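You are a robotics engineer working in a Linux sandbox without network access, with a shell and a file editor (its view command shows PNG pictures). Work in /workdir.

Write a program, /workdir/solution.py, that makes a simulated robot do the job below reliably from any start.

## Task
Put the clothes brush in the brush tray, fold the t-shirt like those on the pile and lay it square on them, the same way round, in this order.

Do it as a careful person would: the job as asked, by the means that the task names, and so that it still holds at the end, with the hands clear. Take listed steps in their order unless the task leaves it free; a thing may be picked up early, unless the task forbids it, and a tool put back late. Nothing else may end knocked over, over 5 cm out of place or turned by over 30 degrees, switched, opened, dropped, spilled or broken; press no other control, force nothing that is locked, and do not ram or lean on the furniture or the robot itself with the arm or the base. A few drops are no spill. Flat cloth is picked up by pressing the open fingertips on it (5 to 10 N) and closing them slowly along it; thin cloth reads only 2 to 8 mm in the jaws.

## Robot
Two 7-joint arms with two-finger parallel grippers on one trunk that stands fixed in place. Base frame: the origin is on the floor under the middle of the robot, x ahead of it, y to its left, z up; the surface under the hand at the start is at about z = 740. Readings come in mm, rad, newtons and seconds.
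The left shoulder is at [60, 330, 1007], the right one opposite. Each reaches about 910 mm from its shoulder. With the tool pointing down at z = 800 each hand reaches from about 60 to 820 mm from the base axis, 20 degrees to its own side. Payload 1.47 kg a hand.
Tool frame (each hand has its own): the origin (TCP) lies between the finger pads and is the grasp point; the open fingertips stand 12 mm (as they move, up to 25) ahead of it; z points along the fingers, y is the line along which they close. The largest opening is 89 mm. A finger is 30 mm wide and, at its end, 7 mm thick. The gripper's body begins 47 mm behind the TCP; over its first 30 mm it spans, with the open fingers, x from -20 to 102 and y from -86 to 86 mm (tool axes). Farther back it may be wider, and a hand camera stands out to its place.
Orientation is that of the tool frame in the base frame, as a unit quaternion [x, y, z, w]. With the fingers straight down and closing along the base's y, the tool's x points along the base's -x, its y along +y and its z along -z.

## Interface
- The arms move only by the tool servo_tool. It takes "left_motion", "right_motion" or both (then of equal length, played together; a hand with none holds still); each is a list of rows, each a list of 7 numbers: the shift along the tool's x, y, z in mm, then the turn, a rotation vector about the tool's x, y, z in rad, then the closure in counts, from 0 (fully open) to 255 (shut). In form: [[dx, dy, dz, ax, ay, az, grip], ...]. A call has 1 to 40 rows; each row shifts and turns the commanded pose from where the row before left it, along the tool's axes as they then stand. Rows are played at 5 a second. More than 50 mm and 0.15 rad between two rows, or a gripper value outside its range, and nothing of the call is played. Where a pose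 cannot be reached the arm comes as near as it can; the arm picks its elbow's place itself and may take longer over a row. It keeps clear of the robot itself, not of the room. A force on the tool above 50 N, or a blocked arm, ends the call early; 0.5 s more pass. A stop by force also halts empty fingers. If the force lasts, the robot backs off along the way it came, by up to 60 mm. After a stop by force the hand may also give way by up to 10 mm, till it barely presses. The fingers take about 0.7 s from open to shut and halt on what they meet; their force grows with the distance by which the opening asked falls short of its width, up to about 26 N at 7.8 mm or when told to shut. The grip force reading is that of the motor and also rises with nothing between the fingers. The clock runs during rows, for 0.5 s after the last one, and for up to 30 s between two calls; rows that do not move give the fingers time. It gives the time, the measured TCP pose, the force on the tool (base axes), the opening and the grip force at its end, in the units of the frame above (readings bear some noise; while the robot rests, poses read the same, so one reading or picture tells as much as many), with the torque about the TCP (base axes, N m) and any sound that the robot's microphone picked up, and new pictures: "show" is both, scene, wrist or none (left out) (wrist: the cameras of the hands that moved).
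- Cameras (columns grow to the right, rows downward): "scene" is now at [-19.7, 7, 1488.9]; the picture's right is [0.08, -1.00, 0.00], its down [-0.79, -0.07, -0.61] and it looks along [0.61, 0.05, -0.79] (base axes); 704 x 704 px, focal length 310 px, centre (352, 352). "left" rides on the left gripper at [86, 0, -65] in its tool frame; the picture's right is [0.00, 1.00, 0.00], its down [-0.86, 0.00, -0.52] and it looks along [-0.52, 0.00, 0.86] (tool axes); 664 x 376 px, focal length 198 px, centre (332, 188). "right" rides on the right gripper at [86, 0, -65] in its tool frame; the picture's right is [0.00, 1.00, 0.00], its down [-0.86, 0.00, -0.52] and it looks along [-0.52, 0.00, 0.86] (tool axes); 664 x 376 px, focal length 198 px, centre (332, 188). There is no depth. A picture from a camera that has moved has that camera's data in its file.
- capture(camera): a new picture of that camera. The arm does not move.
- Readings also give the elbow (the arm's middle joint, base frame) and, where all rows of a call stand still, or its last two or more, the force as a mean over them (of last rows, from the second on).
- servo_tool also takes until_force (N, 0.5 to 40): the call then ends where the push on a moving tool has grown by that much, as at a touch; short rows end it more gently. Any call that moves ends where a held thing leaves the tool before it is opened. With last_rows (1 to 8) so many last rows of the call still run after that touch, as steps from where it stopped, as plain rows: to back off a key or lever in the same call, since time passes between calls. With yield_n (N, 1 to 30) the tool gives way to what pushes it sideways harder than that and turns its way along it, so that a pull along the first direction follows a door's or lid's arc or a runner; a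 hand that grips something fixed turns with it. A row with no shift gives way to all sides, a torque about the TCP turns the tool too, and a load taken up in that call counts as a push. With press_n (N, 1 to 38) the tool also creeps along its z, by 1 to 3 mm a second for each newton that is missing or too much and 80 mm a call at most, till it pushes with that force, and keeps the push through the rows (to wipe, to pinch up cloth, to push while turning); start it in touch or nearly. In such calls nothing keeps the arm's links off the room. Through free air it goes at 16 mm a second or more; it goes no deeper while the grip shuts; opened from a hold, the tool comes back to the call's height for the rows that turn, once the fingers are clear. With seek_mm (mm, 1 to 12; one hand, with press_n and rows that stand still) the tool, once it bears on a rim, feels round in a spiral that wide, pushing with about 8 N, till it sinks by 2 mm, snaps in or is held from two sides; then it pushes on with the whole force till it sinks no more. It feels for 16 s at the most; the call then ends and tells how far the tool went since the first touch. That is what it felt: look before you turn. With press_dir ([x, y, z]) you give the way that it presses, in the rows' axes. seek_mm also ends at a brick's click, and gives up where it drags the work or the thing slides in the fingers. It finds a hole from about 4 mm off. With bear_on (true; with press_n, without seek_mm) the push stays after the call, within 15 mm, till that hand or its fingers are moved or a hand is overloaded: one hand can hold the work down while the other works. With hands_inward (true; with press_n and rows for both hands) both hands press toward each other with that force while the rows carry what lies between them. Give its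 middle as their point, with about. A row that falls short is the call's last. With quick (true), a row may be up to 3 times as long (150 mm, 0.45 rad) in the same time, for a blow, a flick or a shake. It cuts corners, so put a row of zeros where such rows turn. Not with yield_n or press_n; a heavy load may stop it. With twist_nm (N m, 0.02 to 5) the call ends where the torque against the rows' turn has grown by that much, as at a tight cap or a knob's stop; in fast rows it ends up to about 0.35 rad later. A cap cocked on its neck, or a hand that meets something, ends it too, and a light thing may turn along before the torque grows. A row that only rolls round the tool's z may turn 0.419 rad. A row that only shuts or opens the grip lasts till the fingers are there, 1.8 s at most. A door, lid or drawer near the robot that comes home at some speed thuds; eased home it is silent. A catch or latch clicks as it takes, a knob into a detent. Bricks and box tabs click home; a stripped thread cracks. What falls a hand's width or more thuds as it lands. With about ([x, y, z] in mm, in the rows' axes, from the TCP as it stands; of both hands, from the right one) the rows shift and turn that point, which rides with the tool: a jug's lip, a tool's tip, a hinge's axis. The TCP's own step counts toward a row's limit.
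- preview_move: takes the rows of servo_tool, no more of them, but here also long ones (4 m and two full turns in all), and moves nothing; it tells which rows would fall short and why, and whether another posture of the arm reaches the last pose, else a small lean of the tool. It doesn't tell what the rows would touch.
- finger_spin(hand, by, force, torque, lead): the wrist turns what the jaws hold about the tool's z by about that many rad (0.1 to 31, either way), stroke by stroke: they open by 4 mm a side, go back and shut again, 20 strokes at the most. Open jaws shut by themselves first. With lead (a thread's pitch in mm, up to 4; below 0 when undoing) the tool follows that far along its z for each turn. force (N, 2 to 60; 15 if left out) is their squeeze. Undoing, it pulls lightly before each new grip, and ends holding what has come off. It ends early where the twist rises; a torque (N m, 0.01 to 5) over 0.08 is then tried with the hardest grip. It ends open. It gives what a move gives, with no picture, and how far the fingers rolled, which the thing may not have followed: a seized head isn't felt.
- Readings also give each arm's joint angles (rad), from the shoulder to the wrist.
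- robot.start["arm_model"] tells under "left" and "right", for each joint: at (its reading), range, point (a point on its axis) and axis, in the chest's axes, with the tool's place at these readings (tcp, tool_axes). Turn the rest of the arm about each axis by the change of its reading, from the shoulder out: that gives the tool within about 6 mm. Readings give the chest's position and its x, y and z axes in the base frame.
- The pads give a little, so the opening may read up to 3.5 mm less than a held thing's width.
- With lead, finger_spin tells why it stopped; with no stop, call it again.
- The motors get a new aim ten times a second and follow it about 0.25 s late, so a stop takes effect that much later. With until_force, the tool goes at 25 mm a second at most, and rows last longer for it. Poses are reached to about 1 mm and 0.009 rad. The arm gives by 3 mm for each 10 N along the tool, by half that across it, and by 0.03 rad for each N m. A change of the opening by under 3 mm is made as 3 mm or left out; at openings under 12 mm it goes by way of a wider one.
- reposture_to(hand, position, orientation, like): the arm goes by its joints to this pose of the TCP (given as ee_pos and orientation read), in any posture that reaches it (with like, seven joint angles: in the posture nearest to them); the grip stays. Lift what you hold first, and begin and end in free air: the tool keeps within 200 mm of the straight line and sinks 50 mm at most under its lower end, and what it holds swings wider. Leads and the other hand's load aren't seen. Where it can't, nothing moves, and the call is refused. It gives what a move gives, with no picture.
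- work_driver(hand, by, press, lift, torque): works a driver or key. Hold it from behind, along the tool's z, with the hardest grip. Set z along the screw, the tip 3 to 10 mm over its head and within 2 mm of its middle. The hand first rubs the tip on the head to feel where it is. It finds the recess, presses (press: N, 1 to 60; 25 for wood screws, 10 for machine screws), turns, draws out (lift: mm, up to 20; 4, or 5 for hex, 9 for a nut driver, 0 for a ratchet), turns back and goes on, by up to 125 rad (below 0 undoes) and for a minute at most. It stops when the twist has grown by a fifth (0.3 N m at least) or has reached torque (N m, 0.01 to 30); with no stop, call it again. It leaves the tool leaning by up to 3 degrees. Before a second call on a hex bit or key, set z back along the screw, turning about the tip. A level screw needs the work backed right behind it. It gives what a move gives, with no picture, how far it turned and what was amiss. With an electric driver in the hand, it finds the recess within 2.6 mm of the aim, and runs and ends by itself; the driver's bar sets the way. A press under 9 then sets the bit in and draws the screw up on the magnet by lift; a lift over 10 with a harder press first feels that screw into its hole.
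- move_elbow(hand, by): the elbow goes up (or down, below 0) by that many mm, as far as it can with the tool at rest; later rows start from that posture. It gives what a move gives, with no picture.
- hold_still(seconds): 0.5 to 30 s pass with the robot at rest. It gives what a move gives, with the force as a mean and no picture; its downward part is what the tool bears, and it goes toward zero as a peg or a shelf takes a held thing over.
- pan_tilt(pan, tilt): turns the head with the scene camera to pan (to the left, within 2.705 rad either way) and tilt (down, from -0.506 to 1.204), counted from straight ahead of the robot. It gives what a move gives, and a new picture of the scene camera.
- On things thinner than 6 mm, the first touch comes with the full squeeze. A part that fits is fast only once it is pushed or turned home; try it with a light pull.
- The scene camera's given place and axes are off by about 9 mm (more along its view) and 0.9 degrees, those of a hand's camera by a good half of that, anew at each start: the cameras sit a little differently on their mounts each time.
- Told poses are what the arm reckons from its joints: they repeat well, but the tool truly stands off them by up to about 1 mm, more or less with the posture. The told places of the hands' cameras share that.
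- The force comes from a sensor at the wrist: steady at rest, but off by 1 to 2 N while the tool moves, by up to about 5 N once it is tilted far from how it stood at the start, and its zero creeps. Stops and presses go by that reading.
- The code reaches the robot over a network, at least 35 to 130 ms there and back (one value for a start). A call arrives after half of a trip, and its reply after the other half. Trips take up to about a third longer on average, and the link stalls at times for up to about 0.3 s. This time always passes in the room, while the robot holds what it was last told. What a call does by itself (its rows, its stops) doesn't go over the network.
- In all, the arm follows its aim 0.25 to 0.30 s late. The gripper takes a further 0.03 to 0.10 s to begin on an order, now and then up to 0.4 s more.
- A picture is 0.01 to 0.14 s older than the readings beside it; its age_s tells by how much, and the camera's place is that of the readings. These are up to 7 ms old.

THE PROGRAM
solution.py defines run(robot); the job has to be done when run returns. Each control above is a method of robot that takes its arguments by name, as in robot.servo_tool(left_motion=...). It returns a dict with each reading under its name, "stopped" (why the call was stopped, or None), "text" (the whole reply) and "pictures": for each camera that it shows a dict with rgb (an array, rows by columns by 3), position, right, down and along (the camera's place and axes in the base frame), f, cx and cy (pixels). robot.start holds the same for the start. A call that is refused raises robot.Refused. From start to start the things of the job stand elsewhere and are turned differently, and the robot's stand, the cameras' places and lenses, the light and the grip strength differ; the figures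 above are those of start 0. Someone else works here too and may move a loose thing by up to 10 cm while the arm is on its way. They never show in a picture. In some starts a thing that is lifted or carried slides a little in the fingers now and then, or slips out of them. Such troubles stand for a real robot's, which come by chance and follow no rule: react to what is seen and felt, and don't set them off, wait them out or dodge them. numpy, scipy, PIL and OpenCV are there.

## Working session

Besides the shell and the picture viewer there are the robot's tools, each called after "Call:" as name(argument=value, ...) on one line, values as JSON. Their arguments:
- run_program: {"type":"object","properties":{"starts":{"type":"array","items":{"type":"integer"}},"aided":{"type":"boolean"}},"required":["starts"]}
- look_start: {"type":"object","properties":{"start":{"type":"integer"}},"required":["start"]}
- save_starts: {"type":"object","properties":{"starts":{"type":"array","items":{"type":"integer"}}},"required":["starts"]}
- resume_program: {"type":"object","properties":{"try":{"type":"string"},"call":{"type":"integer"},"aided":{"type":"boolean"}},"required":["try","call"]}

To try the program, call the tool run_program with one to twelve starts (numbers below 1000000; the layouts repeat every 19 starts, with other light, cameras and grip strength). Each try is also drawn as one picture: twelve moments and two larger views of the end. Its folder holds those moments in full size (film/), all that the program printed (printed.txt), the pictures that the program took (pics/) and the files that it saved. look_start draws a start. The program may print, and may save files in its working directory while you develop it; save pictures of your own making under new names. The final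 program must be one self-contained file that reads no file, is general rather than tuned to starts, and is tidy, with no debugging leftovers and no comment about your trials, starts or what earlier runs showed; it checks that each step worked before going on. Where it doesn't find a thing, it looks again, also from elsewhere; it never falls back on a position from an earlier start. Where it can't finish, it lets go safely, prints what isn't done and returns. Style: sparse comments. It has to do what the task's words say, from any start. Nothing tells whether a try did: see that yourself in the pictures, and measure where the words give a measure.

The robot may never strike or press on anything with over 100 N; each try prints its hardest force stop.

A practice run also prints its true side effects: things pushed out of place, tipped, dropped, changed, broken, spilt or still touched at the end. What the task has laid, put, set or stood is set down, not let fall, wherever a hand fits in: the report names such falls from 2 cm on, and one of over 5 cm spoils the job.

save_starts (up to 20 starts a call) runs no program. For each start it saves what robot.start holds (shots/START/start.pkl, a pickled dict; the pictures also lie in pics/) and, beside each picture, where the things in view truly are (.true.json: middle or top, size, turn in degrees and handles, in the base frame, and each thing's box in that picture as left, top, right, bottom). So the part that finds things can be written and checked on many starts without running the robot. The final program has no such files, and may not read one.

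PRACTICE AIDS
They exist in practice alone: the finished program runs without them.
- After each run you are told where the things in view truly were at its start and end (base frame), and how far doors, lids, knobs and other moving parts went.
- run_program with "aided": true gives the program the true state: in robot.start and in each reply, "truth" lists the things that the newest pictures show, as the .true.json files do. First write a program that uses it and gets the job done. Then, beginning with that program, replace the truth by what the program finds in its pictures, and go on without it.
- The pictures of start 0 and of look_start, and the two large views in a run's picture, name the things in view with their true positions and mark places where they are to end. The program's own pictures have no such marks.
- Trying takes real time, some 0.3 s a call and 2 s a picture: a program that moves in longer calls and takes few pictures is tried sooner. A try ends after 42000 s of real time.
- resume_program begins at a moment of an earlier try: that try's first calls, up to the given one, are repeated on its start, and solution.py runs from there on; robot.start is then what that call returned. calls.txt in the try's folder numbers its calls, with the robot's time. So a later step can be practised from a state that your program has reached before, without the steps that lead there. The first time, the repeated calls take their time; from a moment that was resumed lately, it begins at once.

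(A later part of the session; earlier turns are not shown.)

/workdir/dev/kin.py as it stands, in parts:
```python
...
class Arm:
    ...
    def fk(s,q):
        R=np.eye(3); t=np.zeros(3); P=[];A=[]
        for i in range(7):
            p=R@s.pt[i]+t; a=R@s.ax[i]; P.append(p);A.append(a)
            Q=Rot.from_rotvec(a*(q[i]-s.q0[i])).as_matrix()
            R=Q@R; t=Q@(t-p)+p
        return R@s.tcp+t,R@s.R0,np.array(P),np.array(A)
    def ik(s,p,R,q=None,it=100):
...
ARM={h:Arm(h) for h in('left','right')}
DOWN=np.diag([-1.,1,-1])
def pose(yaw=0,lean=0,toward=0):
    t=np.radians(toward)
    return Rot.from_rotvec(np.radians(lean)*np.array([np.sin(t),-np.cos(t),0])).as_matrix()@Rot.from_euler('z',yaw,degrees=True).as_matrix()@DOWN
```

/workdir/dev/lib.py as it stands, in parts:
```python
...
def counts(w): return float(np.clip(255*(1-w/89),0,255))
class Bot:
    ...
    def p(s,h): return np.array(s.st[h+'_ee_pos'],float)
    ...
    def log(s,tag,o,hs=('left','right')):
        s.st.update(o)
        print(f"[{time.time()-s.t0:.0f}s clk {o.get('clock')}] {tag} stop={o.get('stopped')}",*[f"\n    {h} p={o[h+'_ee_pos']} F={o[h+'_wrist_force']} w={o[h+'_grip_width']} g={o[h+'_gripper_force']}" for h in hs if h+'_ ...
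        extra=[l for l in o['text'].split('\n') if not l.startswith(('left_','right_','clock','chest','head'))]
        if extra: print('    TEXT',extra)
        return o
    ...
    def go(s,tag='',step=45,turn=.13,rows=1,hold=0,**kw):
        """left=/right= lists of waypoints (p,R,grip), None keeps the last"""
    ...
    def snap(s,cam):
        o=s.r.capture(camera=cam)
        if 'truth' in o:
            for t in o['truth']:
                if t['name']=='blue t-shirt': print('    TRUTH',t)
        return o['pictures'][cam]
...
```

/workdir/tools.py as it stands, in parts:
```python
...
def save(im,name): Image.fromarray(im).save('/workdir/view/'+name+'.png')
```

```bash
cd /workdir; ls runs/002_start0 runs/002_start0/*/; grep -v TRUTH runs/002_start0/printed.txt; cat runs/002_start0/calls.txt
```

```text
runs/002_start0:
calls.txt
film
film.png
pics
printed.txt
solution.py

runs/002_start0/film/:
00_0s.png
01_0s.png
02_5s.png
03_5s.png
04_10s.png
05_10s.png
06_14s.png
07_14s.png
08_18s.png
09_18s.png
10_18s.png
11_18s.png

runs/002_start0/pics/:
000_left.json
000_left.png
000_right.json
000_right.png
000_scene.json
000_scene.png
004_right.json
004_right.png
005_left.json
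005_left.png
008_right.json
008_right.png
009_left.json
009_left.png
011_right.json
011_right.png
012_left.json
012_left.png
013_scene.json
013_scene.png
015_right.json
015_right.png
016_left.json
016_left.png
017_scene.json
017_scene.png
020_right.json
020_right.png
021_left.json
021_left.png
022_scene.json
022_scene.png
[8s clk 4.0] over stop=None 
    left p=[234.8, 305.1, 800.2] F=[-0.3, 0.2, -0.2] w=60.5 g=0.0 
    right p=[338.4, 33.2, 841.7] F=[-0.1, -0.8, 0.2] w=88.7 g=0.0
    TEXT ['right hand out of reach, approached as far as the arm can: row 14 (row 14: joint 7 at its end (1 is at the shoulder); short by 22.0 mm and 0.14 rad)', "left joints allow a turn about the tool's z of: [0.873, -5.236]", "right joints allow a turn about the tool's z of: [6.283, 0.0]"]
[10s clk 5.1] touch stop=None 
    left p=[235.1, 305.4, 792.9] F=[0.0, -0.4, 0.2] w=60.5 g=0.0
    TEXT ["left hand out of reach, approached as far as the arm can: row 2 (row 2: the arm would meet the robot's body; short by 9.0 mm and 0.0 rad)", "left joints allow a turn about the tool's z of: [0.873, -5.236]"]
[17s clk 6.9] press stop=None 
    left p=[235.1, 305.1, 787.6] F=[-0.4, -0.2, 0.2] w=60.5 g=0.1
    TEXT ["left hand out of reach, approached as far as the arm can: row 3 (row 3: the arm would meet the robot's body; short by 0.0 mm and 0.0 rad)", "left joints allow a turn about the tool's z of: [0.873, -5.236]"]
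[20s clk 8.3] close stop=None 
    left p=[234.9, 305.1, 785.6] F=[-0.7, -0.4, -0.1] w=41.6 g=0.1
    TEXT ["left hand out of reach, approached as far as the arm can: row 3 (row 3: the arm would meet the robot's body; short by 0.0 mm and 0.0 rad)", "left joints allow a turn about the tool's z of: [0.873, -5.236]"]
[25s clk 9.9] lift stop=None 
    left p=[234.3, 285.3, 830.0] F=[-0.2, -0.2, -0.6] w=0.0 g=19.2
    TEXT ["left joints allow a turn about the tool's z of: [1.047, -5.585]"]
[39s clk 13.7] fold stop=None 
    left p=[235.3, 124.8, 774.9] F=[0.0, -0.1, 0.3] w=0.0 g=18.8
    TEXT ["left joints allow a turn about the tool's z of: [1.745, -5.061]"]
[56s clk 16.2] open stop=None 
    left p=[235.3, 124.7, 775.2] F=[0.2, -0.1, 0.4] w=40.0 g=0.1
    TEXT ["left joints allow a turn about the tool's z of: [1.745, -5.061]"]
[62s clk 17.8] up stop=None 
    left p=[234.3, 124.5, 900.9] F=[0.3, -0.3, -0.2] w=40.0 g=0.0
    TEXT ["left joints allow a turn about the tool's z of: [1.92, -6.283]"]
1 4.0 s servo_tool
2 5.1 s servo_tool
3 5.2 s capture
4 5.2 s capture
5 6.9 s servo_tool
6 8.3 s servo_tool
7 8.4 s capture
8 8.5 s capture
9 9.9 s servo_tool
10 9.9 s capture
11 10.0 s capture
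12 10.1 s capture
13 13.7 s servo_tool
14 13.8 s capture
15 13.9 s capture
16 13.9 s capture
17 16.2 s servo_tool
18 17.8 s servo_tool
19 17.8 s capture
20 17.9 s capture
21 18.0 s capture
```

View /workdir/runs/002_start0/film.png

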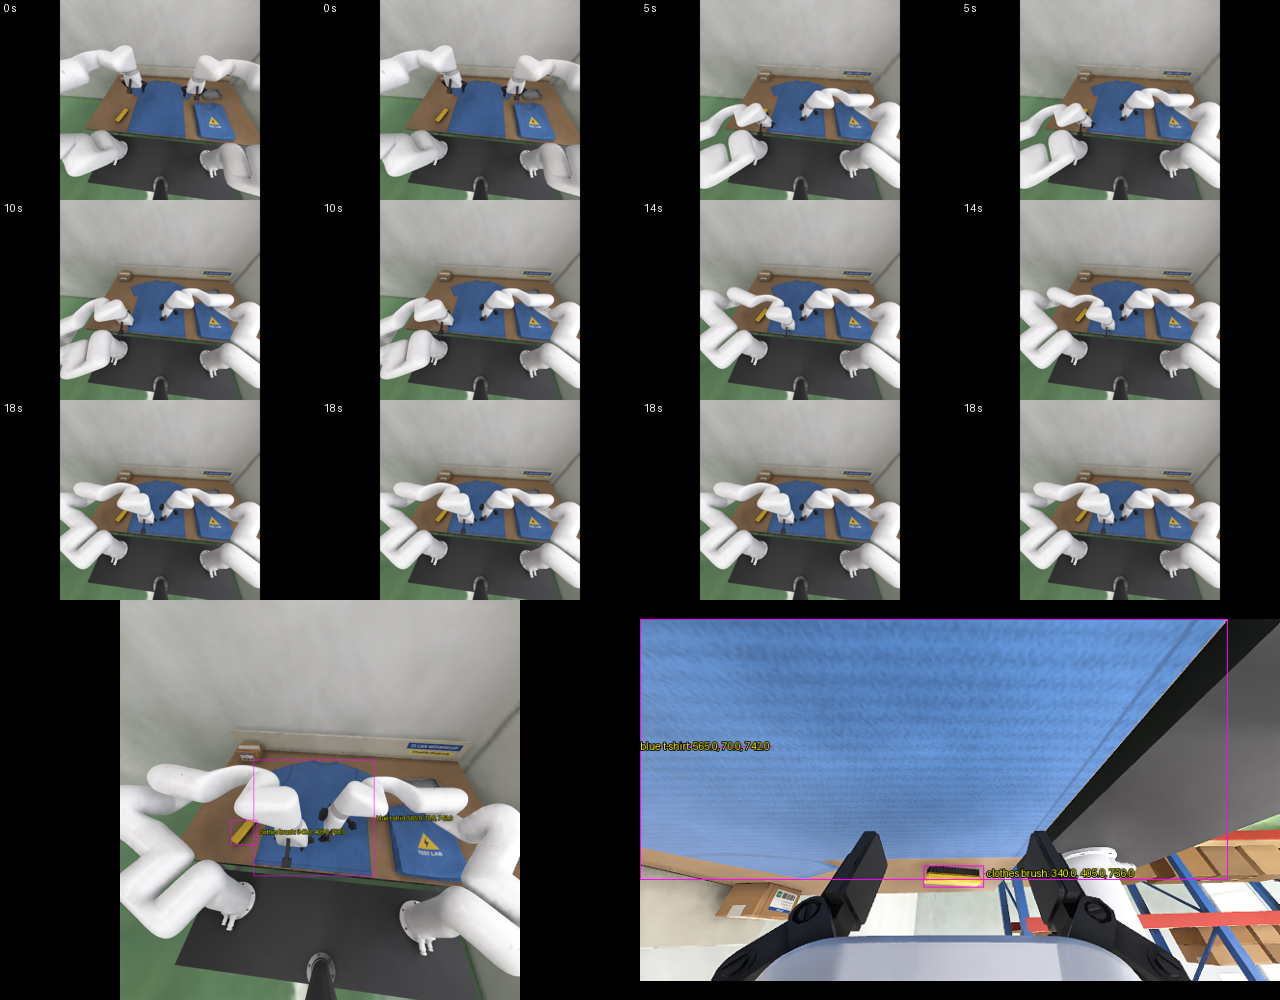

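```bash
cd /workdir; python3 - <<'E'
import re
for f in ('dev/kin.py','dev/lib.py'):
    s=open(f).read()
    s=s.replace("DOWN=np.diag([-1.,1,-1])","DOWN=np.diag([1.,-1,-1])")
    s=s.replace("""if not l.startswith(('left_','right_','clock','chest','head'))]""","""if not l.startswith(('left_','right_','clock','chest','head')) and 'joints allow' not in l]""")
    s=s.replace("print('    TRUTH',t)","print('    TRUTH',{k:v for k,v in t.items() if k not in('name','box')})")
    open(f,'w').write(s)
E
python3 - <<'E'
import sys; sys.path.insert(0,'/workdir/dev')
from kin import *
a=ARM['left']
for z in (755,850,950,1100,1300):
  out=[]
  for lean in (0,10,20,30,45,60,90):
    q=np.array([0,0,0,1.5,0,1.5,0]);r0=None
    for r in range(500,1000,10):
        q,e=a.ik(np.array([60+r,330,z]),pose(0,lean,0),q)
        if e>1: break
        r0=r
    out.append((lean,r0))
  print(z,out)
print(a.fk(np.zeros(7)), ARM['right'].fk(np.zeros(7)))
E
cat > dev/e1.py <<'E'
def run(robot):
    b=Bot(robot); yc=70
    b.go('turn',left=[([380,280,950],pose(-90)),([300,yc+235,850],pose(0),counts(60))],right=[([400,-100,950],pose(110)),([300,yc-20,830],pose(80,25,80),0)])
    b.go('over',left=([235,yc+230,775],))
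    b.go('touch',left=([235,yc+230,745],),until_force=4,step=10)
    b.snap('right'); b.snap('left')
    b.go('press',left=(None,),rows=4,press_n=7)
    b.go('close',left=(None,None,255),rows=10,hold=3,press_n=7)
    b.snap('right'); b.snap('left')
    b.go('lift',left=([235,yc+215,830],),step=15)
    b.snap('right'); b.snap('left'); b.snap('scene')
    b.go('fold',left=[([235,yc+143,850],),([235,yc+80,820],),([235,yc+55,775],)],right=([300,yc-150,830],),step=15)
    b.snap('right'); b.snap('left'); b.snap('scene')
    b.go('open',left=(None,None,counts(40)),rows=3,hold=2)
    b.go('up',left=([235,yc+55,900],),step=25)
    b.snap('right'); b.snap('left'); b.snap('scene')
E
cat dev/lib.py dev/e1.py > solution.py
cat > dev/sheet.py <<'E'
import sys,glob,os
from PIL import Image,ImageDraw
def sheet(files,out,cols=3,scale=1.0,crop=(60,130,704,560)):
    ims=[]
    for f in files:
        im=Image.open(f).convert('RGB')
        if im.size==(704,704): im=im.crop((20,150,684,526))
        elif 'flip' in os.environ: im=im.rotate(180)
        im=im.resize((int(664*scale),int(376*scale)),Image.LANCZOS)
        ImageDraw.Draw(im).text((4,4),os.path.basename(f)[:-4],fill=(255,0,0)); ims.append(im)
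    w,h=ims[0].size
    W=Image.new('RGB',(w*cols,h*((len(ims)+cols-1)//cols)))
    for i,im in enumerate(ims): W.paste(im,((i%cols)*w,(i//cols)*h))
    W.save(out)
if __name__=='__main__':
    run=sorted(glob.glob(f'/workdir/runs/{sys.argv[1]}*'))[-1]
    fs=[f for f in sorted(glob.glob(run+'/pics/*.png')) if not os.path.basename(f).startswith('000')]
    if len(sys.argv)>2: fs=[f for f in fs if any(k in os.path.basename(f) for k in sys.argv[2].split(','))]
    sheet(fs,'/workdir/view/sheet.png',int(os.environ.get('cols',3)),float(os.environ.get('scale',.85)))
E
```

```text
755 [(0, 720), (10, 760), (20, 800), (30, 830), (45, 860), (60, 870), (90, None)]
850 [(0, 710), (10, 760), (20, 800), (30, 830), (45, 870), (60, 890), (90, None)]
950 [(0, 690), (10, 740), (20, 780), (30, 820), (45, 870), (60, 900), (90, None)]
1100 [(0, 620), (10, 680), (20, 730), (30, 780), (45, 840), (60, 880), (90, 890)]
1300 [(0, None), (10, 500), (20, 570), (30, 630), (45, 720), (60, 790), (90, 850)]
(array([ -40.97207901,  330.02860538, 1889.26246388]), array([[-1.00000342e+00, -1.15121979e-04,  1.32692842e-05],
       [ 1.15843763e-04, -1.00000187e+00,  1.11283373e-04],
       [ 1.40164144e-05,  1.14704915e-04,  1.00000169e+00]]), array([[  60.        ,  330.        , 1007.        ],
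       [  60.        ,  330.        , 1007.        ],
       [  60.05889058,  329.99870636, 1299.96130552],
       [ 112.49780175,  330.02215348, 1299.96805227],
       [  34.97151245,  330.06345465, 1642.44807031],
       [  34.97151245,  330.06345465, 1642.44807031],
       [ -41.00434584,  330.05207621, 1739.46213541]]), array([[ 0.00000000e+00,  0.00000000e+00, -1.00000000e+00],
       [ 6.12635919e-05,  9.99999998e-01,  0.00000000e+00],
       [-5.13585926e-05, -3.42695885e-06, -9.99999999e-01],
       [ 1.29514751e-04,  9.99999991e-01, -3.03123642e-05],
       [-7.86049130e-05, -6.87399285e-05, -9.99999995e-01],
       [ 2.18190355e-04,  9.99999969e-01, -1.20125959e-04],
       [-1.32692617e-05, -1.11283184e-04, -9.99999994e-01]])) (array([ -40.77824855, -330.09340001, 1889.26499464]), array([[-1.00000010e+00,  4.34372348e-06,  2.32645724e-04],
       [-2.21243210e-06, -1.00000925e+00, -8.06016661e-05],
       [ 2.32213401e-04, -8.06526686e-05,  1.00000934e+00]]), array([[  60.        , -330.        , 1007.        ],
       [  60.        , -330.        , 1007.        ],
       [  60.02705219, -330.01724186, 1300.00721659],
       [ 112.55148918, -330.03670057, 1299.95118002],
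       [  35.07202221, -329.98293018, 1642.40437289],
       [  35.07202221, -329.98293018, 1642.40437289],
       [ -40.83820464, -330.025469  , 1739.46335316]]), array([[ 0.00000000e+00,  0.00000000e+00,  1.00000000e+00],
       [ 4.70564679e-05,  9.99999999e-01,  0.00000000e+00],
       [ 1.17238662e-04,  3.63552665e-05,  9.99999992e-01],
       [ 6.70169830e-06,  9.99999999e-01,  4.86103444e-05],
       [ 1.81648088e-04, -9.88693500e-05,  9.99999979e-01],
       [ 7.11840175e-06,  9.99999999e-01,  3.14316135e-05],
       [ 2.32643544e-04, -8.06009108e-05,  9.99999970e-01]]))
```

Call:
run_program(starts=[0], aided=true)

```text
start 0: the program ran to its end; ended at 32 s after 22 calls; force stops 0; side effects: none; picture: runs/003_start0/film.png
truly, at the start (base frame, mm): clothes brush middle [340.0, 405.0, 756.0], turned -20.0 degrees; brush tray top [703.0, -500.0, 744.0], turned -79.0 degrees; blue t-shirt middle [565.0, 70.0, 742.0], its own corners (two of the hem, then the upper outer ends) [[198.0, -179.0, 742.0], [198.0, 319.0, 742.0], [748.0, 432.0, 741.0], [747.0, -292.0, 741.0]], the middle of its top edge [878.0, 70.0, 742.0], 100% lying open; folded blue t-shirt middle [391.0, -422.0, 769.0], turned -89.0 degrees; folded blue t-shirt middle [397.0, -418.0, 749.0], turned -91.0 degrees
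truly, at the end (base frame, mm): clothes brush middle [340.0, 405.0, 756.0], turned -20.0 degrees; brush tray top [703.0, -500.0, 744.0], turned -79.0 degrees; blue t-shirt middle [551.0, 64.0, 744.0], its own corners (two of the hem, then the upper outer ends) [[182.0, -155.0, 741.0], [207.0, 134.0, 751.0], [690.0, 408.0, 741.0], [729.0, -286.0, 741.0]], the middle of its top edge [867.0, 74.0, 742.0], 90% lying open; folded blue t-shirt middle [397.0, -418.0, 749.0], turned -91.0 degrees; folded blue t-shirt middle [391.0, -422.0, 769.0], turned -89.0 degrees
-155.0, 741.0]], 'top_z': 823.0, 'own_corners': [[182.0, -155.0, 741.0], [208.0, 296.0, 801.0], [742.0, 436.0, 741.0], [728.0, -286.0, 741.0]], 'lies_open': 1.0, 'neck': [869.0, 73.0, 742.0]}
[452s clk 27.5] fold stop=None 
    left p=[235.1, 125.1, 776.4] F=[-0.2, 0.4, 3.5] w=3.6 g=25.9 
    right p=[299.4, -80.0, 829.7] F=[0.0, -0.8, 0.3] w=88.7 g=0.2
    TRUTH {'centre': [551.0, 64.0, 744.0], 'corners': [[709.0, -304.0, 743.0], [890.0, 153.0, 742.0], [194.0, 201.0, 742.0], [182.0, -155.0, 741.0]], 'top_z': 771.0, 'own_corners': [[182.0, -155.0, 741.0], [209.0, 136.0, 750.0], [690.0, 408.0, 741.0], [729.0, -286.0, 741.0]], 'lies_open': 0.9, 'neck': [867.0, 74.0, 742.0]}
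    TRUTH {'centre': [551.0, 64.0, 744.0], 'corners': [[709.0, -304.0, 743.0], [890.0, 153.0, 742.0], [194.0, 201.0, 742.0], [182.0, -155.0, 741.0]], 'top_z': 771.0, 'own_corners': [[182.0, -155.0, 741.0], [209.0, 136.0, 750.0], [690.0, 408.0, 741.0], [729.0, -286.0, 741.0]], 'lies_open': 0.9, 'neck': [867.0, 74.0, 742.0]}
    TRUTH {'centre': [551.0, 64.0, 744.0], 'corners': [[709.0, -304.0, 743.0], [890.0, 153.0, 742.0], [194.0, 201.0, 742.0], [182.0, -155.0, 741.0]], 'top_z': 771.0, 'own_corners': [[182.0, -155.0, 741.0], [209.0, 136.0, 750.0], [690.0, 408.0, 741.0], [729.0, -286.0, 741.0]], 'lies_open': 0.9, 'neck': [867.0, 74.0, 742.0]}
[511s clk 30.0] open stop=None 
    left p=[235.1, 125.2, 775.1] F=[-0.6, -0.5, -0.1] w=40.0 g=0.0
[519s clk 31.6] up stop=None 
    left p=[233.6, 125.3, 901.1] F=[0.3, -0.4, 0.4] w=40.0 g=0.1
    TRUTH {'centre': [551.0, 64.0, 744.0], 'corners': [[709.0, -304.0, 743.0], [890.0, 153.0, 742.0], [195.0, 202.0, 742.0], [182.0, -155.0, 741.0]], 'top_z': 771.0, 'own_corners': [[182.0, -155.0, 741.0], [207.0, 134.0, 751.0], [690.0, 408.0, 741.0], [729.0, -286.0, 741.0]], 'lies_open': 0.9, 'neck': [867.0, 74.0, 742.0]}
    TRUTH {'centre': [551.0, 64.0, 744.0], 'corners': [[709.0, -304.0, 743.0], [890.0, 153.0, 742.0], [195.0, 202.0, 742.0], [182.0, -155.0, 741.0]], 'top_z': 771.0, 'own_corners': [[182.0, -155.0, 741.0], [207.0, 134.0, 751.0], [690.0, 408.0, 741.0], [729.0, -286.0, 741.0]], 'lies_open': 0.9, 'neck': [867.0, 74.0, 742.0]}
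    TRUTH {'centre': [551.0, 64.0, 744.0], 'corners': [[709.0, -304.0, 743.0], [890.0, 153.0, 742.0], [195.0, 202.0, 742.0], [182.0, -155.0, 741.0]], 'top_z': 771.0, 'own_corners': [[182.0, -155.0, 741.0], [207.0, 134.0, 751.0], [690.0, 408.0, 741.0], [729.0, -286.0, 741.0]], 'lies_open': 0.9, 'neck': [867.0, 74.0, 742.0]}
```

```bash
cd /workdir; grep -v TRUTH runs/003_start0/printed.txt; grep TRUTH runs/003_start0/printed.txt | uniq | cut -c1-330 | head -4; flip=1 scale=.9 python3 dev/sheet.py 003
```

```text
[12s clk 5.9] turn stop=None 
    left p=[300.5, 305.9, 850.2] F=[-0.3, -0.5, 0.2] w=60.5 g=0.0 
    right p=[299.8, 49.9, 829.1] F=[-0.1, -0.9, 0.2] w=88.7 g=0.0
[17s clk 8.6] over stop=None 
    left p=[234.7, 299.7, 774.9] F=[-0.8, -0.1, 0.1] w=60.5 g=0.0
[36s clk 10.3] touch stop=stopped in row 2 (left hand): the force on the tool changed by as much as was asked; the commanded pose now lies on the row's line, as far along as the tool got 
    left p=[234.8, 300.6, 763.2] F=[0.0, 0.3, 2.6] w=60.5 g=0.1
    TEXT ["stopped in row 2 (left hand): the force on the tool changed by as much as was asked; the commanded pose now lies on the row's line, as far along as the tool got"]
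[71s clk 11.9] press stop=None 
    left p=[234.8, 299.7, 762.4] F=[-0.9, -0.9, 5.7] w=60.8 g=1.4
[266s clk 21.3] close stop=None 
    left p=[235.2, 298.8, 767.0] F=[-0.8, -1.6, 6.4] w=5.9 g=4.1
[303s clk 23.1] lift stop=None 
    left p=[234.8, 286.2, 827.7] F=[0.3, -0.5, -0.2] w=5.6 g=2.6
[452s clk 27.5] fold stop=None 
    left p=[235.1, 125.1, 776.4] F=[-0.2, 0.4, 3.5] w=3.6 g=25.9 
    right p=[299.4, -80.0, 829.7] F=[0.0, -0.8, 0.3] w=88.7 g=0.2
[511s clk 30.0] open stop=None 
    left p=[235.1, 125.2, 775.1] F=[-0.6, -0.5, -0.1] w=40.0 g=0.0
[519s clk 31.6] up stop=None 
    left p=[233.6, 125.3, 901.1] F=[0.3, -0.4, 0.4] w=40.0 g=0.1
    TRUTH {'centre': [565.0, 70.0, 742.0], 'corners': [[198.0, -178.0, 742.0], [738.0, -302.0, 742.0], [738.0, 442.0, 742.0], [199.0, 319.0, 742.0]], 'top_z': 746.0, 'own_corners': [[198.0, -178.0, 742.0], [199.0, 319.0, 742.0], [748.0, 432.0, 741.0], [747.0, -292.0, 741.0]], 'lies_open': 1.0, 'neck': [878.0, 70.0, 742.0]}
    TRUTH {'centre': [559.0, 79.0, 742.0], 'corners': [[719.0, -297.0, 742.0], [750.0, 433.0, 741.0], [206.0, 308.0, 754.0], [183.0, -154.0, 742.0]], 'top_z': 763.0, 'own_corners': [[183.0, -154.0, 742.0], [210.0, 311.0, 742.0], [750.0, 433.0, 741.0], [729.0, -287.0, 741.0]], 'lies_open': 1.0, 'neck': [872.0, 69.0, 742.0]}
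    TRUTH {'centre': [556.0, 80.0, 745.0], 'corners': [[719.0, -296.0, 742.0], [742.0, 436.0, 741.0], [206.0, 295.0, 815.0], [182.0, -155.0, 741.0]], 'top_z': 823.0, 'own_corners': [[182.0, -155.0, 741.0], [208.0, 296.0, 801.0], [742.0, 436.0, 741.0], [728.0, -286.0, 741.0]], 'lies_open': 1.0, 'neck': [869.0, 73.0, 742.0]}
    TRUTH {'centre': [551.0, 64.0, 744.0], 'corners': [[709.0, -304.0, 743.0], [890.0, 153.0, 742.0], [194.0, 201.0, 742.0], [182.0, -155.0, 741.0]], 'top_z': 771.0, 'own_corners': [[182.0, -155.0, 741.0], [209.0, 136.0, 750.0], [690.0, 408.0, 741.0], [729.0, -286.0, 741.0]], 'lies_open': 0.9, 'neck': [867.0, 74.0, 742.0]}
```

View /workdir/view/sheet.png

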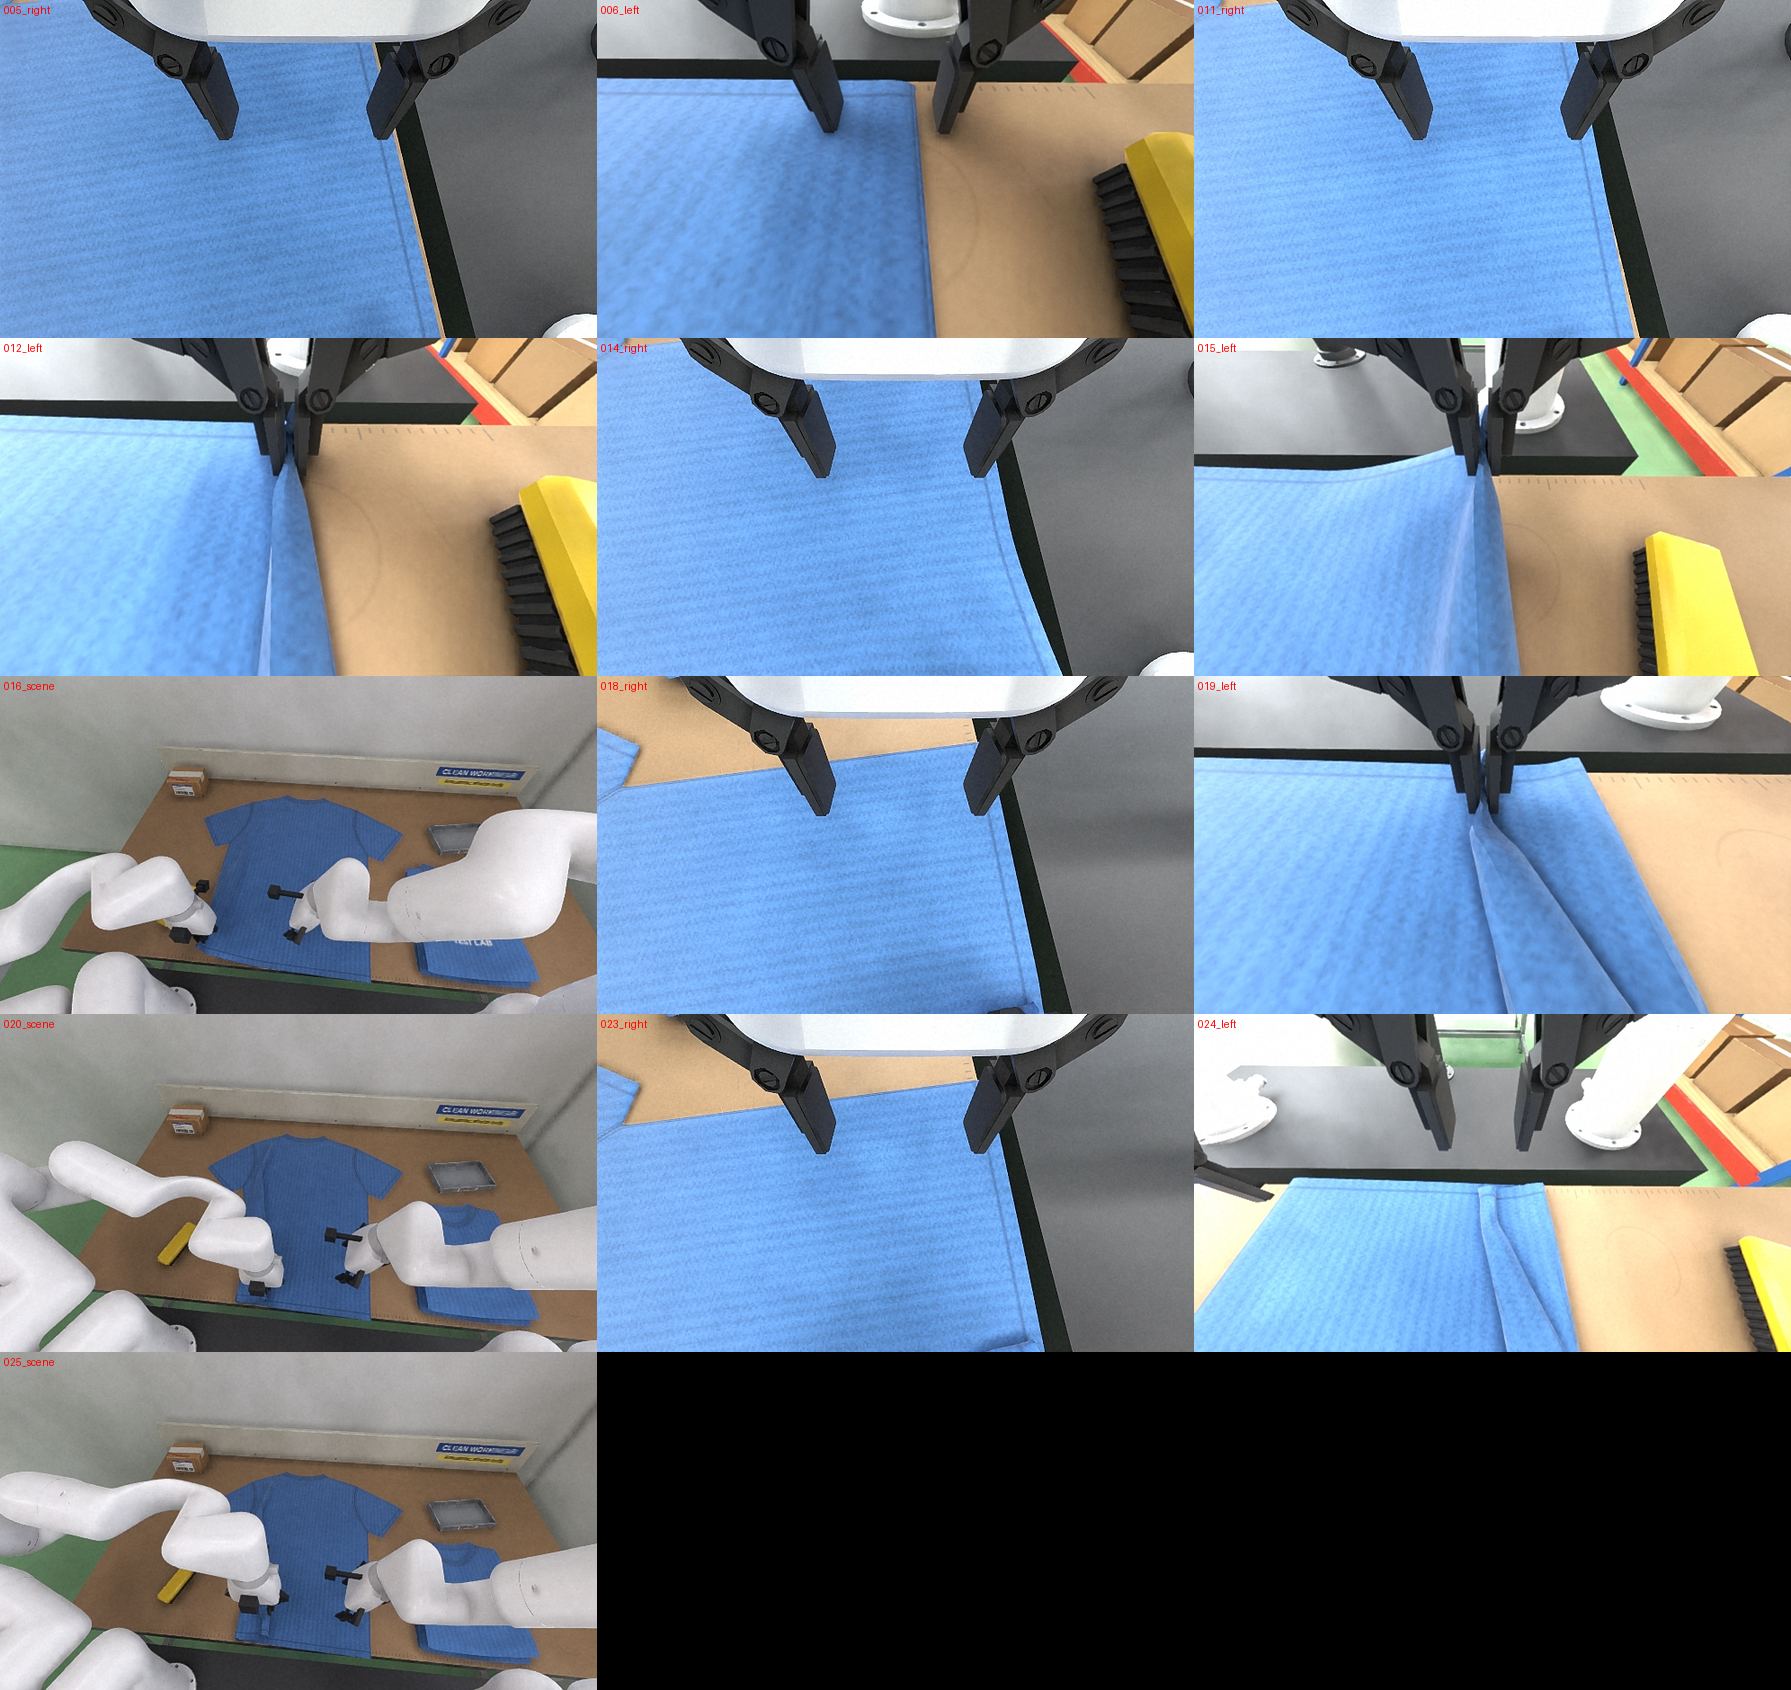

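```bash
cd /workdir; cat >> dev/lib.py <<'E'
def truth(o,name):
    return next((t for t in o.get('truth',[]) if t['name']==name),None)
def home(b):
    for h,s in(('left',1),('right',-1)):
        b.log('home',b.r.reposture_to(hand=h,position=[400,s*330,1000],orientation=Rot.from_matrix(pose(0)).as_quat().tolist(),like=[0,-.4,0,2.2,0,1.3,0]),[h])
        print(b.st[h+'_joint angles'],b.st[h+'_elbow'])
E
cat > dev/e2.py <<'E'
def run(robot):
    print('wall',time.time())
    b=Bot(robot); yc=truth(robot.start,'blue t-shirt')['centre'][1]
    home(b)
    Z=800
    for yce in ((70,0) if yc<100 else (40,100)):
      for s,far,near in((-1,'right','left'),(1,'left','right')):
        print('=====',yce,s)
        Rf=pose(0,20,0); Rn=pose(0)
        b.go('clear',**{far:([450,s*330,950],pose(0)),near:([400,-s*250,950],pose(0))})
        b.go('far',**{far:([715,yce+s*350,Z],Rf,counts(60))})
        b.go('near',**{near:([240,yce+s*240,Z],Rn,counts(60))})
        print(b.st[far+'_elbow'],b.st[far+'_joint angles'],b.st[near+'_joint angles'])
        if yce in(70,40): b.snap('scene')
        A=np.linspace(0,np.pi,9)[1:]
        b.go('arc',**{far:[([715,yce+s*(143+207*np.cos(a)),Z+170*np.sin(a)],) for a in A],near:[([240,yce+s*(143+97*np.cos(a)),Z+80*np.sin(a)],) for a in A]})
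        b.go('up',**{far:(b.p(far)+[0,0,100],),near:(b.p(near)+[0,0,60],)})
        b.go('back',**{near:([300,-s*250,950],)})
    print('wall',time.time())
E
cat dev/lib.py dev/e2.py > solution.py
```

```text
(no output)
```

Call:
run_program(starts=[0,14], aided=true)

```text
start 0: the program ran to its end; ended at 76 s after 28 calls; force stops 0; side effects: none; picture: runs/004_start0/film.png
truly, at the start (base frame, mm): clothes brush middle [340.0, 405.0, 756.0], turned -20.0 degrees; brush tray top [703.0, -500.0, 744.0], turned -79.0 degrees; blue t-shirt middle [565.0, 70.0, 742.0], its own corners (two of the hem, then the upper outer ends) [[198.0, -179.0, 742.0], [198.0, 319.0, 742.0], [748.0, 432.0, 741.0], [747.0, -292.0, 741.0]], the middle of its top edge [878.0, 70.0, 742.0], 100% lying open; folded blue t-shirt middle [391.0, -422.0, 769.0], turned -89.0 degrees; folded blue t-shirt middle [397.0, -418.0, 749.0], turned -91.0 degrees
truly, at the end (base frame, mm): clothes brush middle [340.0, 405.0, 756.0], turned -20.0 degrees; brush tray top [703.0, -500.0, 744.0], turned -79.0 degrees; blue t-shirt middle [565.0, 70.0, 742.0], its own corners (two of the hem, then the upper outer ends) [[198.0, -179.0, 742.0], [198.0, 319.0, 742.0], [748.0, 432.0, 741.0], [747.0, -292.0, 741.0]], the middle of its top edge [878.0, 70.0, 742.0], 100% lying open; folded blue t-shirt middle [391.0, -422.0, 769.0], turned -89.0 degrees; folded blue t-shirt middle [397.0, -418.0, 749.0], turned -91.0 degrees
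442.0, 742.0], [198.0, 319.0, 742.0]], 'top_z': 746.0, 'own_corners': [[198.0, -179.0, 742.0], [198.0, 319.0, 742.0], [748.0, 432.0, 741.0], [747.0, -292.0, 741.0]], 'lies_open': 1.0, 'neck': [878.0, 70.0, 742.0]}
[73s clk 36.7] arc stop=None 
    left p=[715.2, 6.3, 801.4] F=[-0.6, -0.4, 0.3] w=59.6 g=0.1 
    right p=[238.4, 116.1, 799.1] F=[0.2, 0.1, 0.0] w=60.5 g=0.2
[75s clk 38.0] up stop=None 
    left p=[715.1, 6.6, 902.1] F=[0.1, -0.5, 0.2] w=59.6 g=0.1 
    right p=[238.2, 116.5, 859.4] F=[0.0, 0.2, -0.1] w=60.5 g=0.1
[82s clk 40.5] back stop=None 
    right p=[299.5, -250.1, 949.5] F=[0.3, -0.1, 0.2] w=60.5 g=0.0
===== 0 -1
[87s clk 43.7] clear stop=None 
    left p=[401.3, 249.4, 950.2] F=[0.1, -0.2, -0.1] w=59.6 g=0.0 
    right p=[450.7, -330.5, 949.8] F=[0.0, 0.2, -0.1] w=60.5 g=0.0
[91s clk 45.7] far stop=None 
    right p=[714.5, -350.3, 800.8] F=[-0.5, -0.2, -0.5] w=60.5 g=0.0
[97s clk 49.5] near stop=None 
    left p=[240.5, -240.0, 801.8] F=[-0.1, -0.2, 0.1] w=59.6 g=0.1
[261.0, -537.9, 1079.0] [-0.981, 1.281, 1.339, 1.677, -1.529, 1.047, 0.716] [1.059, 0.63, 0.244, 1.672, -0.185, 0.855, 1.379]
[105s clk 53.3] arc stop=None 
    left p=[239.3, -45.8, 800.9] F=[0.2, -0.1, 0.5] w=59.6 g=0.1 
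    right p=[716.3, 63.7, 800.5] F=[-0.3, -1.0, -0.3] w=60.5 g=0.0
[109s clk 55.2] up stop=None 
    left p=[239.7, -45.7, 860.5] F=[0.1, -0.3, 0.2] w=59.6 g=0.1 
    right p=[716.1, 64.0, 899.6] F=[-0.3, -0.2, -0.3] w=60.5 g=0.1
[115s clk 58.0] back stop=None 
    left p=[298.4, 249.6, 950.1] F=[-0.2, 0.3, 0.1] w=59.6 g=0.1
===== 0 1
[120s clk 61.4] clear stop=None 
    left p=[449.9, 330.2, 950.0] F=[-0.6, -0.6, 0.2] w=59.6 g=0.1 
    right p=[400.6, -250.0, 950.6] F=[-0.2, 0.0, 0.0] w=60.5 g=0.0
[124s clk 63.5] far stop=None 
    left p=[714.7, 351.8, 799.5] F=[-0.1, 0.1, 0.4] w=59.6 g=0.1
[130s clk 67.3] near stop=None 
    right p=[238.5, 238.0, 800.3] F=[-0.2, -0.3, -0.4] w=60.5 g=0.1
[276.9, 285.9, 1206.1] [0.278, 0.67, -0.335, 1.77, 0.473, 0.421, -0.356] [0.422, 1.075, 1.19, 1.609, -1.054, 1.216, 1.834]
[139s clk 72.2] arc stop=None 
    left p=[716.4, -64.1, 800.2] F=[0.1, -0.7, 0.4] w=59.6 g=0.0 
    right p=[239.6, 45.4, 800.7] F=[-0.2, 0.2, -0.3] w=60.5 g=0.0
[143s clk 74.2] up stop=None 
    left p=[716.4, -63.7, 899.4] F=[0.0, -0.3, 0.3] w=59.6 g=0.1 
    right p=[239.3, 45.9, 860.6] F=[-0.1, 0.0, -0.2] w=60.5 g=0.0
[148s clk 76.4] back stop=None 
    right p=[299.0, -250.9, 949.5] F=[0.0, -0.2, -0.4] w=60.5 g=0.1
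wall 1798638911.2548425

start 14: the program ran to its end; ended at 68 s after 28 calls; force stops 0; side effects: none; picture: runs/004_start14/film.png
truly, at the start (base frame, mm): clothes brush middle [353.0, 587.0, 756.0], turned 2.0 degrees; brush tray top [742.0, -323.0, 744.0], turned -114.0 degrees; blue t-shirt middle [565.0, 220.0, 742.0], its own corners (two of the hem, then the upper outer ends) [[198.0, -29.0, 742.0], [198.0, 469.0, 742.0], [748.0, 582.0, 741.0], [747.0, -142.0, 741.0]], the middle of its top edge [878.0, 220.0, 742.0], 100% lying open; folded blue t-shirt middle [388.0, -267.0, 769.0], turned -89.0 degrees; folded blue t-shirt middle [393.0, -264.0, 749.0], turned -92.0 degrees
truly, at the end (base frame, mm): clothes brush middle [353.0, 587.0, 756.0], turned 2.0 degrees; blue t-shirt middle [565.0, 220.0, 742.0], its own corners (two of the hem, then the upper outer ends) [[198.0, -29.0, 742.0], [198.0, 469.0, 742.0], [748.0, 582.0, 741.0], [747.0, -142.0, 741.0]], the middle of its top edge [878.0, 220.0, 742.0], 100% lying open; brush tray middle [742.0, -323.0, 752.0], turned -114.0 degrees; folded blue t-shirt middle [393.0, -264.0, 749.0], turned -92.0 degrees; folded blue t-shirt middle [387.0, -268.0, 769.0], turned -89.0 degrees
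5.3, -24.0, 899.7] F=[0.3, -0.1, -0.1] w=59.5 g=0.0 
    right p=[239.2, 86.2, 859.8] F=[0.0, -0.4, 0.0] w=60.5 g=0.2
[77s clk 36.0] back stop=None 
    right p=[298.4, -250.2, 949.1] F=[0.1, -0.1, -0.1] w=60.5 g=0.0
===== 100 -1
[84s clk 39.3] clear stop=None 
    left p=[400.8, 249.7, 949.3] F=[0.1, -0.2, 0.2] w=59.5 g=0.0 
    right p=[450.7, -331.0, 950.7] F=[-0.1, -0.1, 0.3] w=60.5 g=0.0
[88s clk 41.4] far stop=None 
    right p=[715.5, -251.1, 799.1] F=[0.2, -0.5, -0.2] w=60.5 g=0.1
[93s clk 44.0] near stop=None 
    left p=[238.5, -141.2, 799.6] F=[0.8, 0.4, 2.0] w=59.5 g=0.4
[272.1, -265.8, 1205.7] [0.349, 0.665, -0.239, 1.759, 0.209, 0.394, 0.01] [0.956, 0.37, 0.26, 2.098, -0.154, 0.693, 1.321]
[101s clk 48.0] arc stop=None 
    left p=[240.9, 27.5, 855.9] F=[0.0, 0.2, 0.3] w=59.5 g=0.0 
    right p=[712.5, 93.6, 923.4] F=[0.3, 0.0, -0.1] w=60.5 g=0.1
    TEXT ['right hand out of reach, approached as far as the arm can: row 12 (row 12: the arm is stretched; short by 10.0 mm and 0.0 rad)']
[104s clk 48.8] up stop=None 
    left p=[240.9, 27.8, 875.8] F=[0.0, -0.3, 0.2] w=59.5 g=0.2 
    right p=[711.1, 92.3, 933.6] F=[0.1, -0.3, -0.1] w=60.5 g=0.0
    TEXT ['right hand out of reach, approached as far as the arm can: row 1 (row 1: the arm is stretched; short by 23.0 mm and 0.0 rad)']
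[107s clk 50.5] back stop=None 
    left p=[301.2, 249.7, 949.0] F=[-0.1, 0.0, 0.0] w=59.5 g=0.0
===== 100 1
[113s clk 53.7] clear stop=None 
    left p=[449.8, 329.9, 950.0] F=[0.0, -0.5, 0.0] w=59.5 g=0.1 
    right p=[400.6, -250.7, 950.0] F=[0.6, 0.1, 0.0] w=60.5 g=0.2
[118s clk 56.1] far stop=None 
    left p=[715.5, 450.6, 800.2] F=[-0.3, 0.3, -0.6] w=59.5 g=0.0
[127s clk 61.3] near stop=None 
    right p=[243.1, 339.5, 801.8] F=[0.3, -0.4, 0.0] w=60.5 g=0.0
[288.0, 318.3, 1197.2] [0.136, 0.71, -0.37, 1.695, 0.616, 0.492, -0.618] [0.96, 1.114, 0.702, 0.979, -0.653, 1.239, 1.564]
[135s clk 65.9] arc stop=None 
    left p=[715.0, 36.3, 798.8] F=[0.0, -0.1, -0.1] w=59.5 g=0.1 
    right p=[238.7, 145.7, 798.6] F=[0.2, -0.1, -0.2] w=60.5 g=0.1
[138s clk 67.3] up stop=None 
    left p=[714.4, 36.4, 897.5] F=[0.1, 0.1, -0.3] w=59.5 g=0.0 
    right p=[238.2, 146.0, 858.8] F=[0.4, 0.0, -0.1] w=60.5 g=0.1
[141s clk 68.1] back stop=None 
    right p=[238.3, 145.0, 859.5] F=[0.4, 0.1, -0.1] w=60.5 g=0.2
    TEXT ['right hand out of reach, approached as far as the arm can: row 1 (row 1: the arm would meet the other arm; short by 40.0 mm and 0.0 rad)']
wall 1798638903.855272
```

```bash
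cd /workdir; ls runs; cat runs/004*/printed.txt runs/005*/printed.txt | grep -v "TRUTH" | cut -c1-260 | grep -A3 -E "wall|=====|TEXT|near|arc" | grep -v -E "^--" | sed 's/F=.*//' | head -150
```

```text
002_start0
003_start0
004_start0
004_start14
wall 1798638763.086846
[9s clk 3.9] home stop=None 
    left p=[400.0, 330.1, 999.3] 
[-0.019, -0.463, 0.014, 2.389, 0.01, 1.218, -0.009] [-24.0, 328.1, 1292.9]
===== 70 -1
[19s clk 8.6] clear stop=None 
    left p=[400.1, 250.1, 950.5] 
    right p=[450.4, -330.5, 949.4] 
[28s clk 14.4] near stop=None 
    left p=[240.4, -169.4, 799.9] 
[275.8, -313.1, 1211.9] [0.08, 0.635, -0.002, 1.782, -0.072, 0.379, 0.138] [0.661, 0.515, 0.606, 1.972, -0.41, 0.778, 1.503]
[38s clk 18.7] arc stop=None 
    left p=[240.3, 16.6, 830.2] 
    right p=[714.4, 102.1, 883.9] 
    TEXT ['right hand out of reach, approached as far as the arm can: row 14 (row 14: the arm is stretched; short by 24.0 mm and 0.0 rad)']
[39s clk 19.6] up stop=None 
    left p=[239.4, 15.9, 850.2] 
    right p=[712.9, 101.5, 894.8] 
    TEXT ['right hand out of reach, approached as far as the arm can: row 1 (row 1: the arm is stretched; short by 23.0 mm and 0.0 rad)']
[43s clk 21.4] back stop=None 
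    left p=[300.2, 250.4, 948.9] 
===== 70 1
[49s clk 24.8] clear stop=None 
    left p=[449.8, 330.5, 951.0] 
    right p=[400.1, -250.6, 950.0] 
[65s clk 32.0] near stop=None 
    right p=[239.6, 308.3, 799.6] 
[278.9, 349.0, 1208.0] [-0.07, 0.653, -0.079, 1.749, 0.22, 0.405, -0.311] [0.822, 1.025, 0.787, 1.23, -0.716, 1.168, 1.632]
[73s clk 36.7] arc stop=None 
    left p=[715.2, 6.3, 801.4] 
    right p=[238.4, 116.1, 799.1] 
[75s clk 38.0] up stop=None 
===== 0 -1
[87s clk 43.7] clear stop=None 
    left p=[401.3, 249.4, 950.2] 
    right p=[450.7, -330.5, 949.8] 
[97s clk 49.5] near stop=None 
    left p=[240.5, -240.0, 801.8] 
[261.0, -537.9, 1079.0] [-0.981, 1.281, 1.339, 1.677, -1.529, 1.047, 0.716] [1.059, 0.63, 0.244, 1.672, -0.185, 0.855, 1.379]
[105s clk 53.3] arc stop=None 
    left p=[239.3, -45.8, 800.9] 
    right p=[716.3, 63.7, 800.5] 
[109s clk 55.2] up stop=None 
===== 0 1
[120s clk 61.4] clear stop=None 
    left p=[449.9, 330.2, 950.0] 
    right p=[400.6, -250.0, 950.6] 
[130s clk 67.3] near stop=None 
    right p=[238.5, 238.0, 800.3] 
[276.9, 285.9, 1206.1] [0.278, 0.67, -0.335, 1.77, 0.473, 0.421, -0.356] [0.422, 1.075, 1.19, 1.609, -1.054, 1.216, 1.834]
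[139s clk 72.2] arc stop=None 
    left p=[716.4, -64.1, 800.2] 
    right p=[239.6, 45.4, 800.7] 
[143s clk 74.2] up stop=None 
wall 1798638911.2548425
wall 1798638763.095918
[7s clk 2.7] home stop=None 
    left p=[399.9, 329.2, 1000.0] 
[-0.002, -0.464, 0.005, 2.389, 0.0, 1.216, -0.005] [-24.1, 329.9, 1292.0]
===== 40 -1
[15s clk 7.4] clear stop=None 
    left p=[399.8, 250.2, 950.3] 
    right p=[450.3, -329.6, 950.0] 
[25s clk 12.5] near stop=None 
    left p=[242.3, -200.3, 800.0] 
[274.8, -324.0, 1211.9] [0.024, 0.632, 0.009, 1.789, -0.035, 0.37, 0.058] [0.74, 0.592, 0.564, 1.838, -0.415, 0.831, 1.518]
[35s clk 16.5] arc stop=None 
    left p=[240.3, -5.7, 799.9] 
    right p=[717.0, 103.6, 799.3] 
[38s clk 17.8] up stop=None 
    TEXT ['right hand out of reach, approached as far as the arm can: row 3 (row 3: the arm is stretched; short by 12.0 mm and 0.0 rad)']
[41s clk 19.8] back stop=None 
    left p=[300.4, 250.2, 949.8] 
===== 40 1
[47s clk 23.0] clear stop=None 
    left p=[451.0, 329.4, 951.5] 
    right p=[398.6, -250.1, 950.0] 
[60s clk 28.4] near stop=None 
    right p=[241.0, 279.6, 800.3] 
[276.9, 336.8, 1211.1] [-0.012, 0.641, -0.084, 1.775, 0.209, 0.382, -0.258] [1.005, 0.785, 0.375, 1.445, -0.323, 0.972, 1.463]
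[70s clk 32.3] arc stop=None 
    left p=[716.0, -24.6, 802.7] 
    right p=[239.6, 86.7, 800.1] 
[73s clk 33.6] up stop=None 
===== 100 -1
[84s clk 39.3] clear stop=None 
    left p=[400.8, 249.7, 949.3] 
    right p=[450.7, -331.0, 950.7] 
[93s clk 44.0] near stop=None 
    left p=[238.5, -141.2, 799.6] 
[272.1, -265.8, 1205.7] [0.349, 0.665, -0.239, 1.759, 0.209, 0.394, 0.01] [0.956, 0.37, 0.26, 2.098, -0.154, 0.693, 1.321]
[101s clk 48.0] arc stop=None 
    left p=[240.9, 27.5, 855.9] 
    right p=[712.5, 93.6, 923.4] 
    TEXT ['right hand out of reach, approached as far as the arm can: row 12 (row 12: the arm is stretched; short by 10.0 mm and 0.0 rad)']
[104s clk 48.8] up stop=None 
    left p=[240.9, 27.8, 875.8] 
    right p=[711.1, 92.3, 933.6] 
    TEXT ['right hand out of reach, approached as far as the arm can: row 1 (row 1: the arm is stretched; short by 23.0 mm and 0.0 rad)']
[107s clk 50.5] back stop=None 
    left p=[301.2, 249.7, 949.0] 
===== 100 1
[113s clk 53.7] clear stop=None 
    left p=[449.8, 329.9, 950.0] 
    right p=[400.6, -250.7, 950.0] 
[127s clk 61.3] near stop=None 
    right p=[243.1, 339.5, 801.8] 
[288.0, 318.3, 1197.2] [0.136, 0.71, -0.37, 1.695, 0.616, 0.492, -0.618] [0.96, 1.114, 0.702, 0.979, -0.653, 1.239, 1.564]
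[135s clk 65.9] arc stop=None 
    left p=[715.0, 36.3, 798.8] 
    right p=[238.7, 145.7, 798.6] 
[138s clk 67.3] up stop=None 
    TEXT ['right hand out of reach, approached as far as the arm can: row 1 (row 1: the arm would meet the other arm; short by 40.0 mm and 0.0 rad)']
wall 1798638903.855272cat: 'runs/005*/printed.txt': No such file or directory
```

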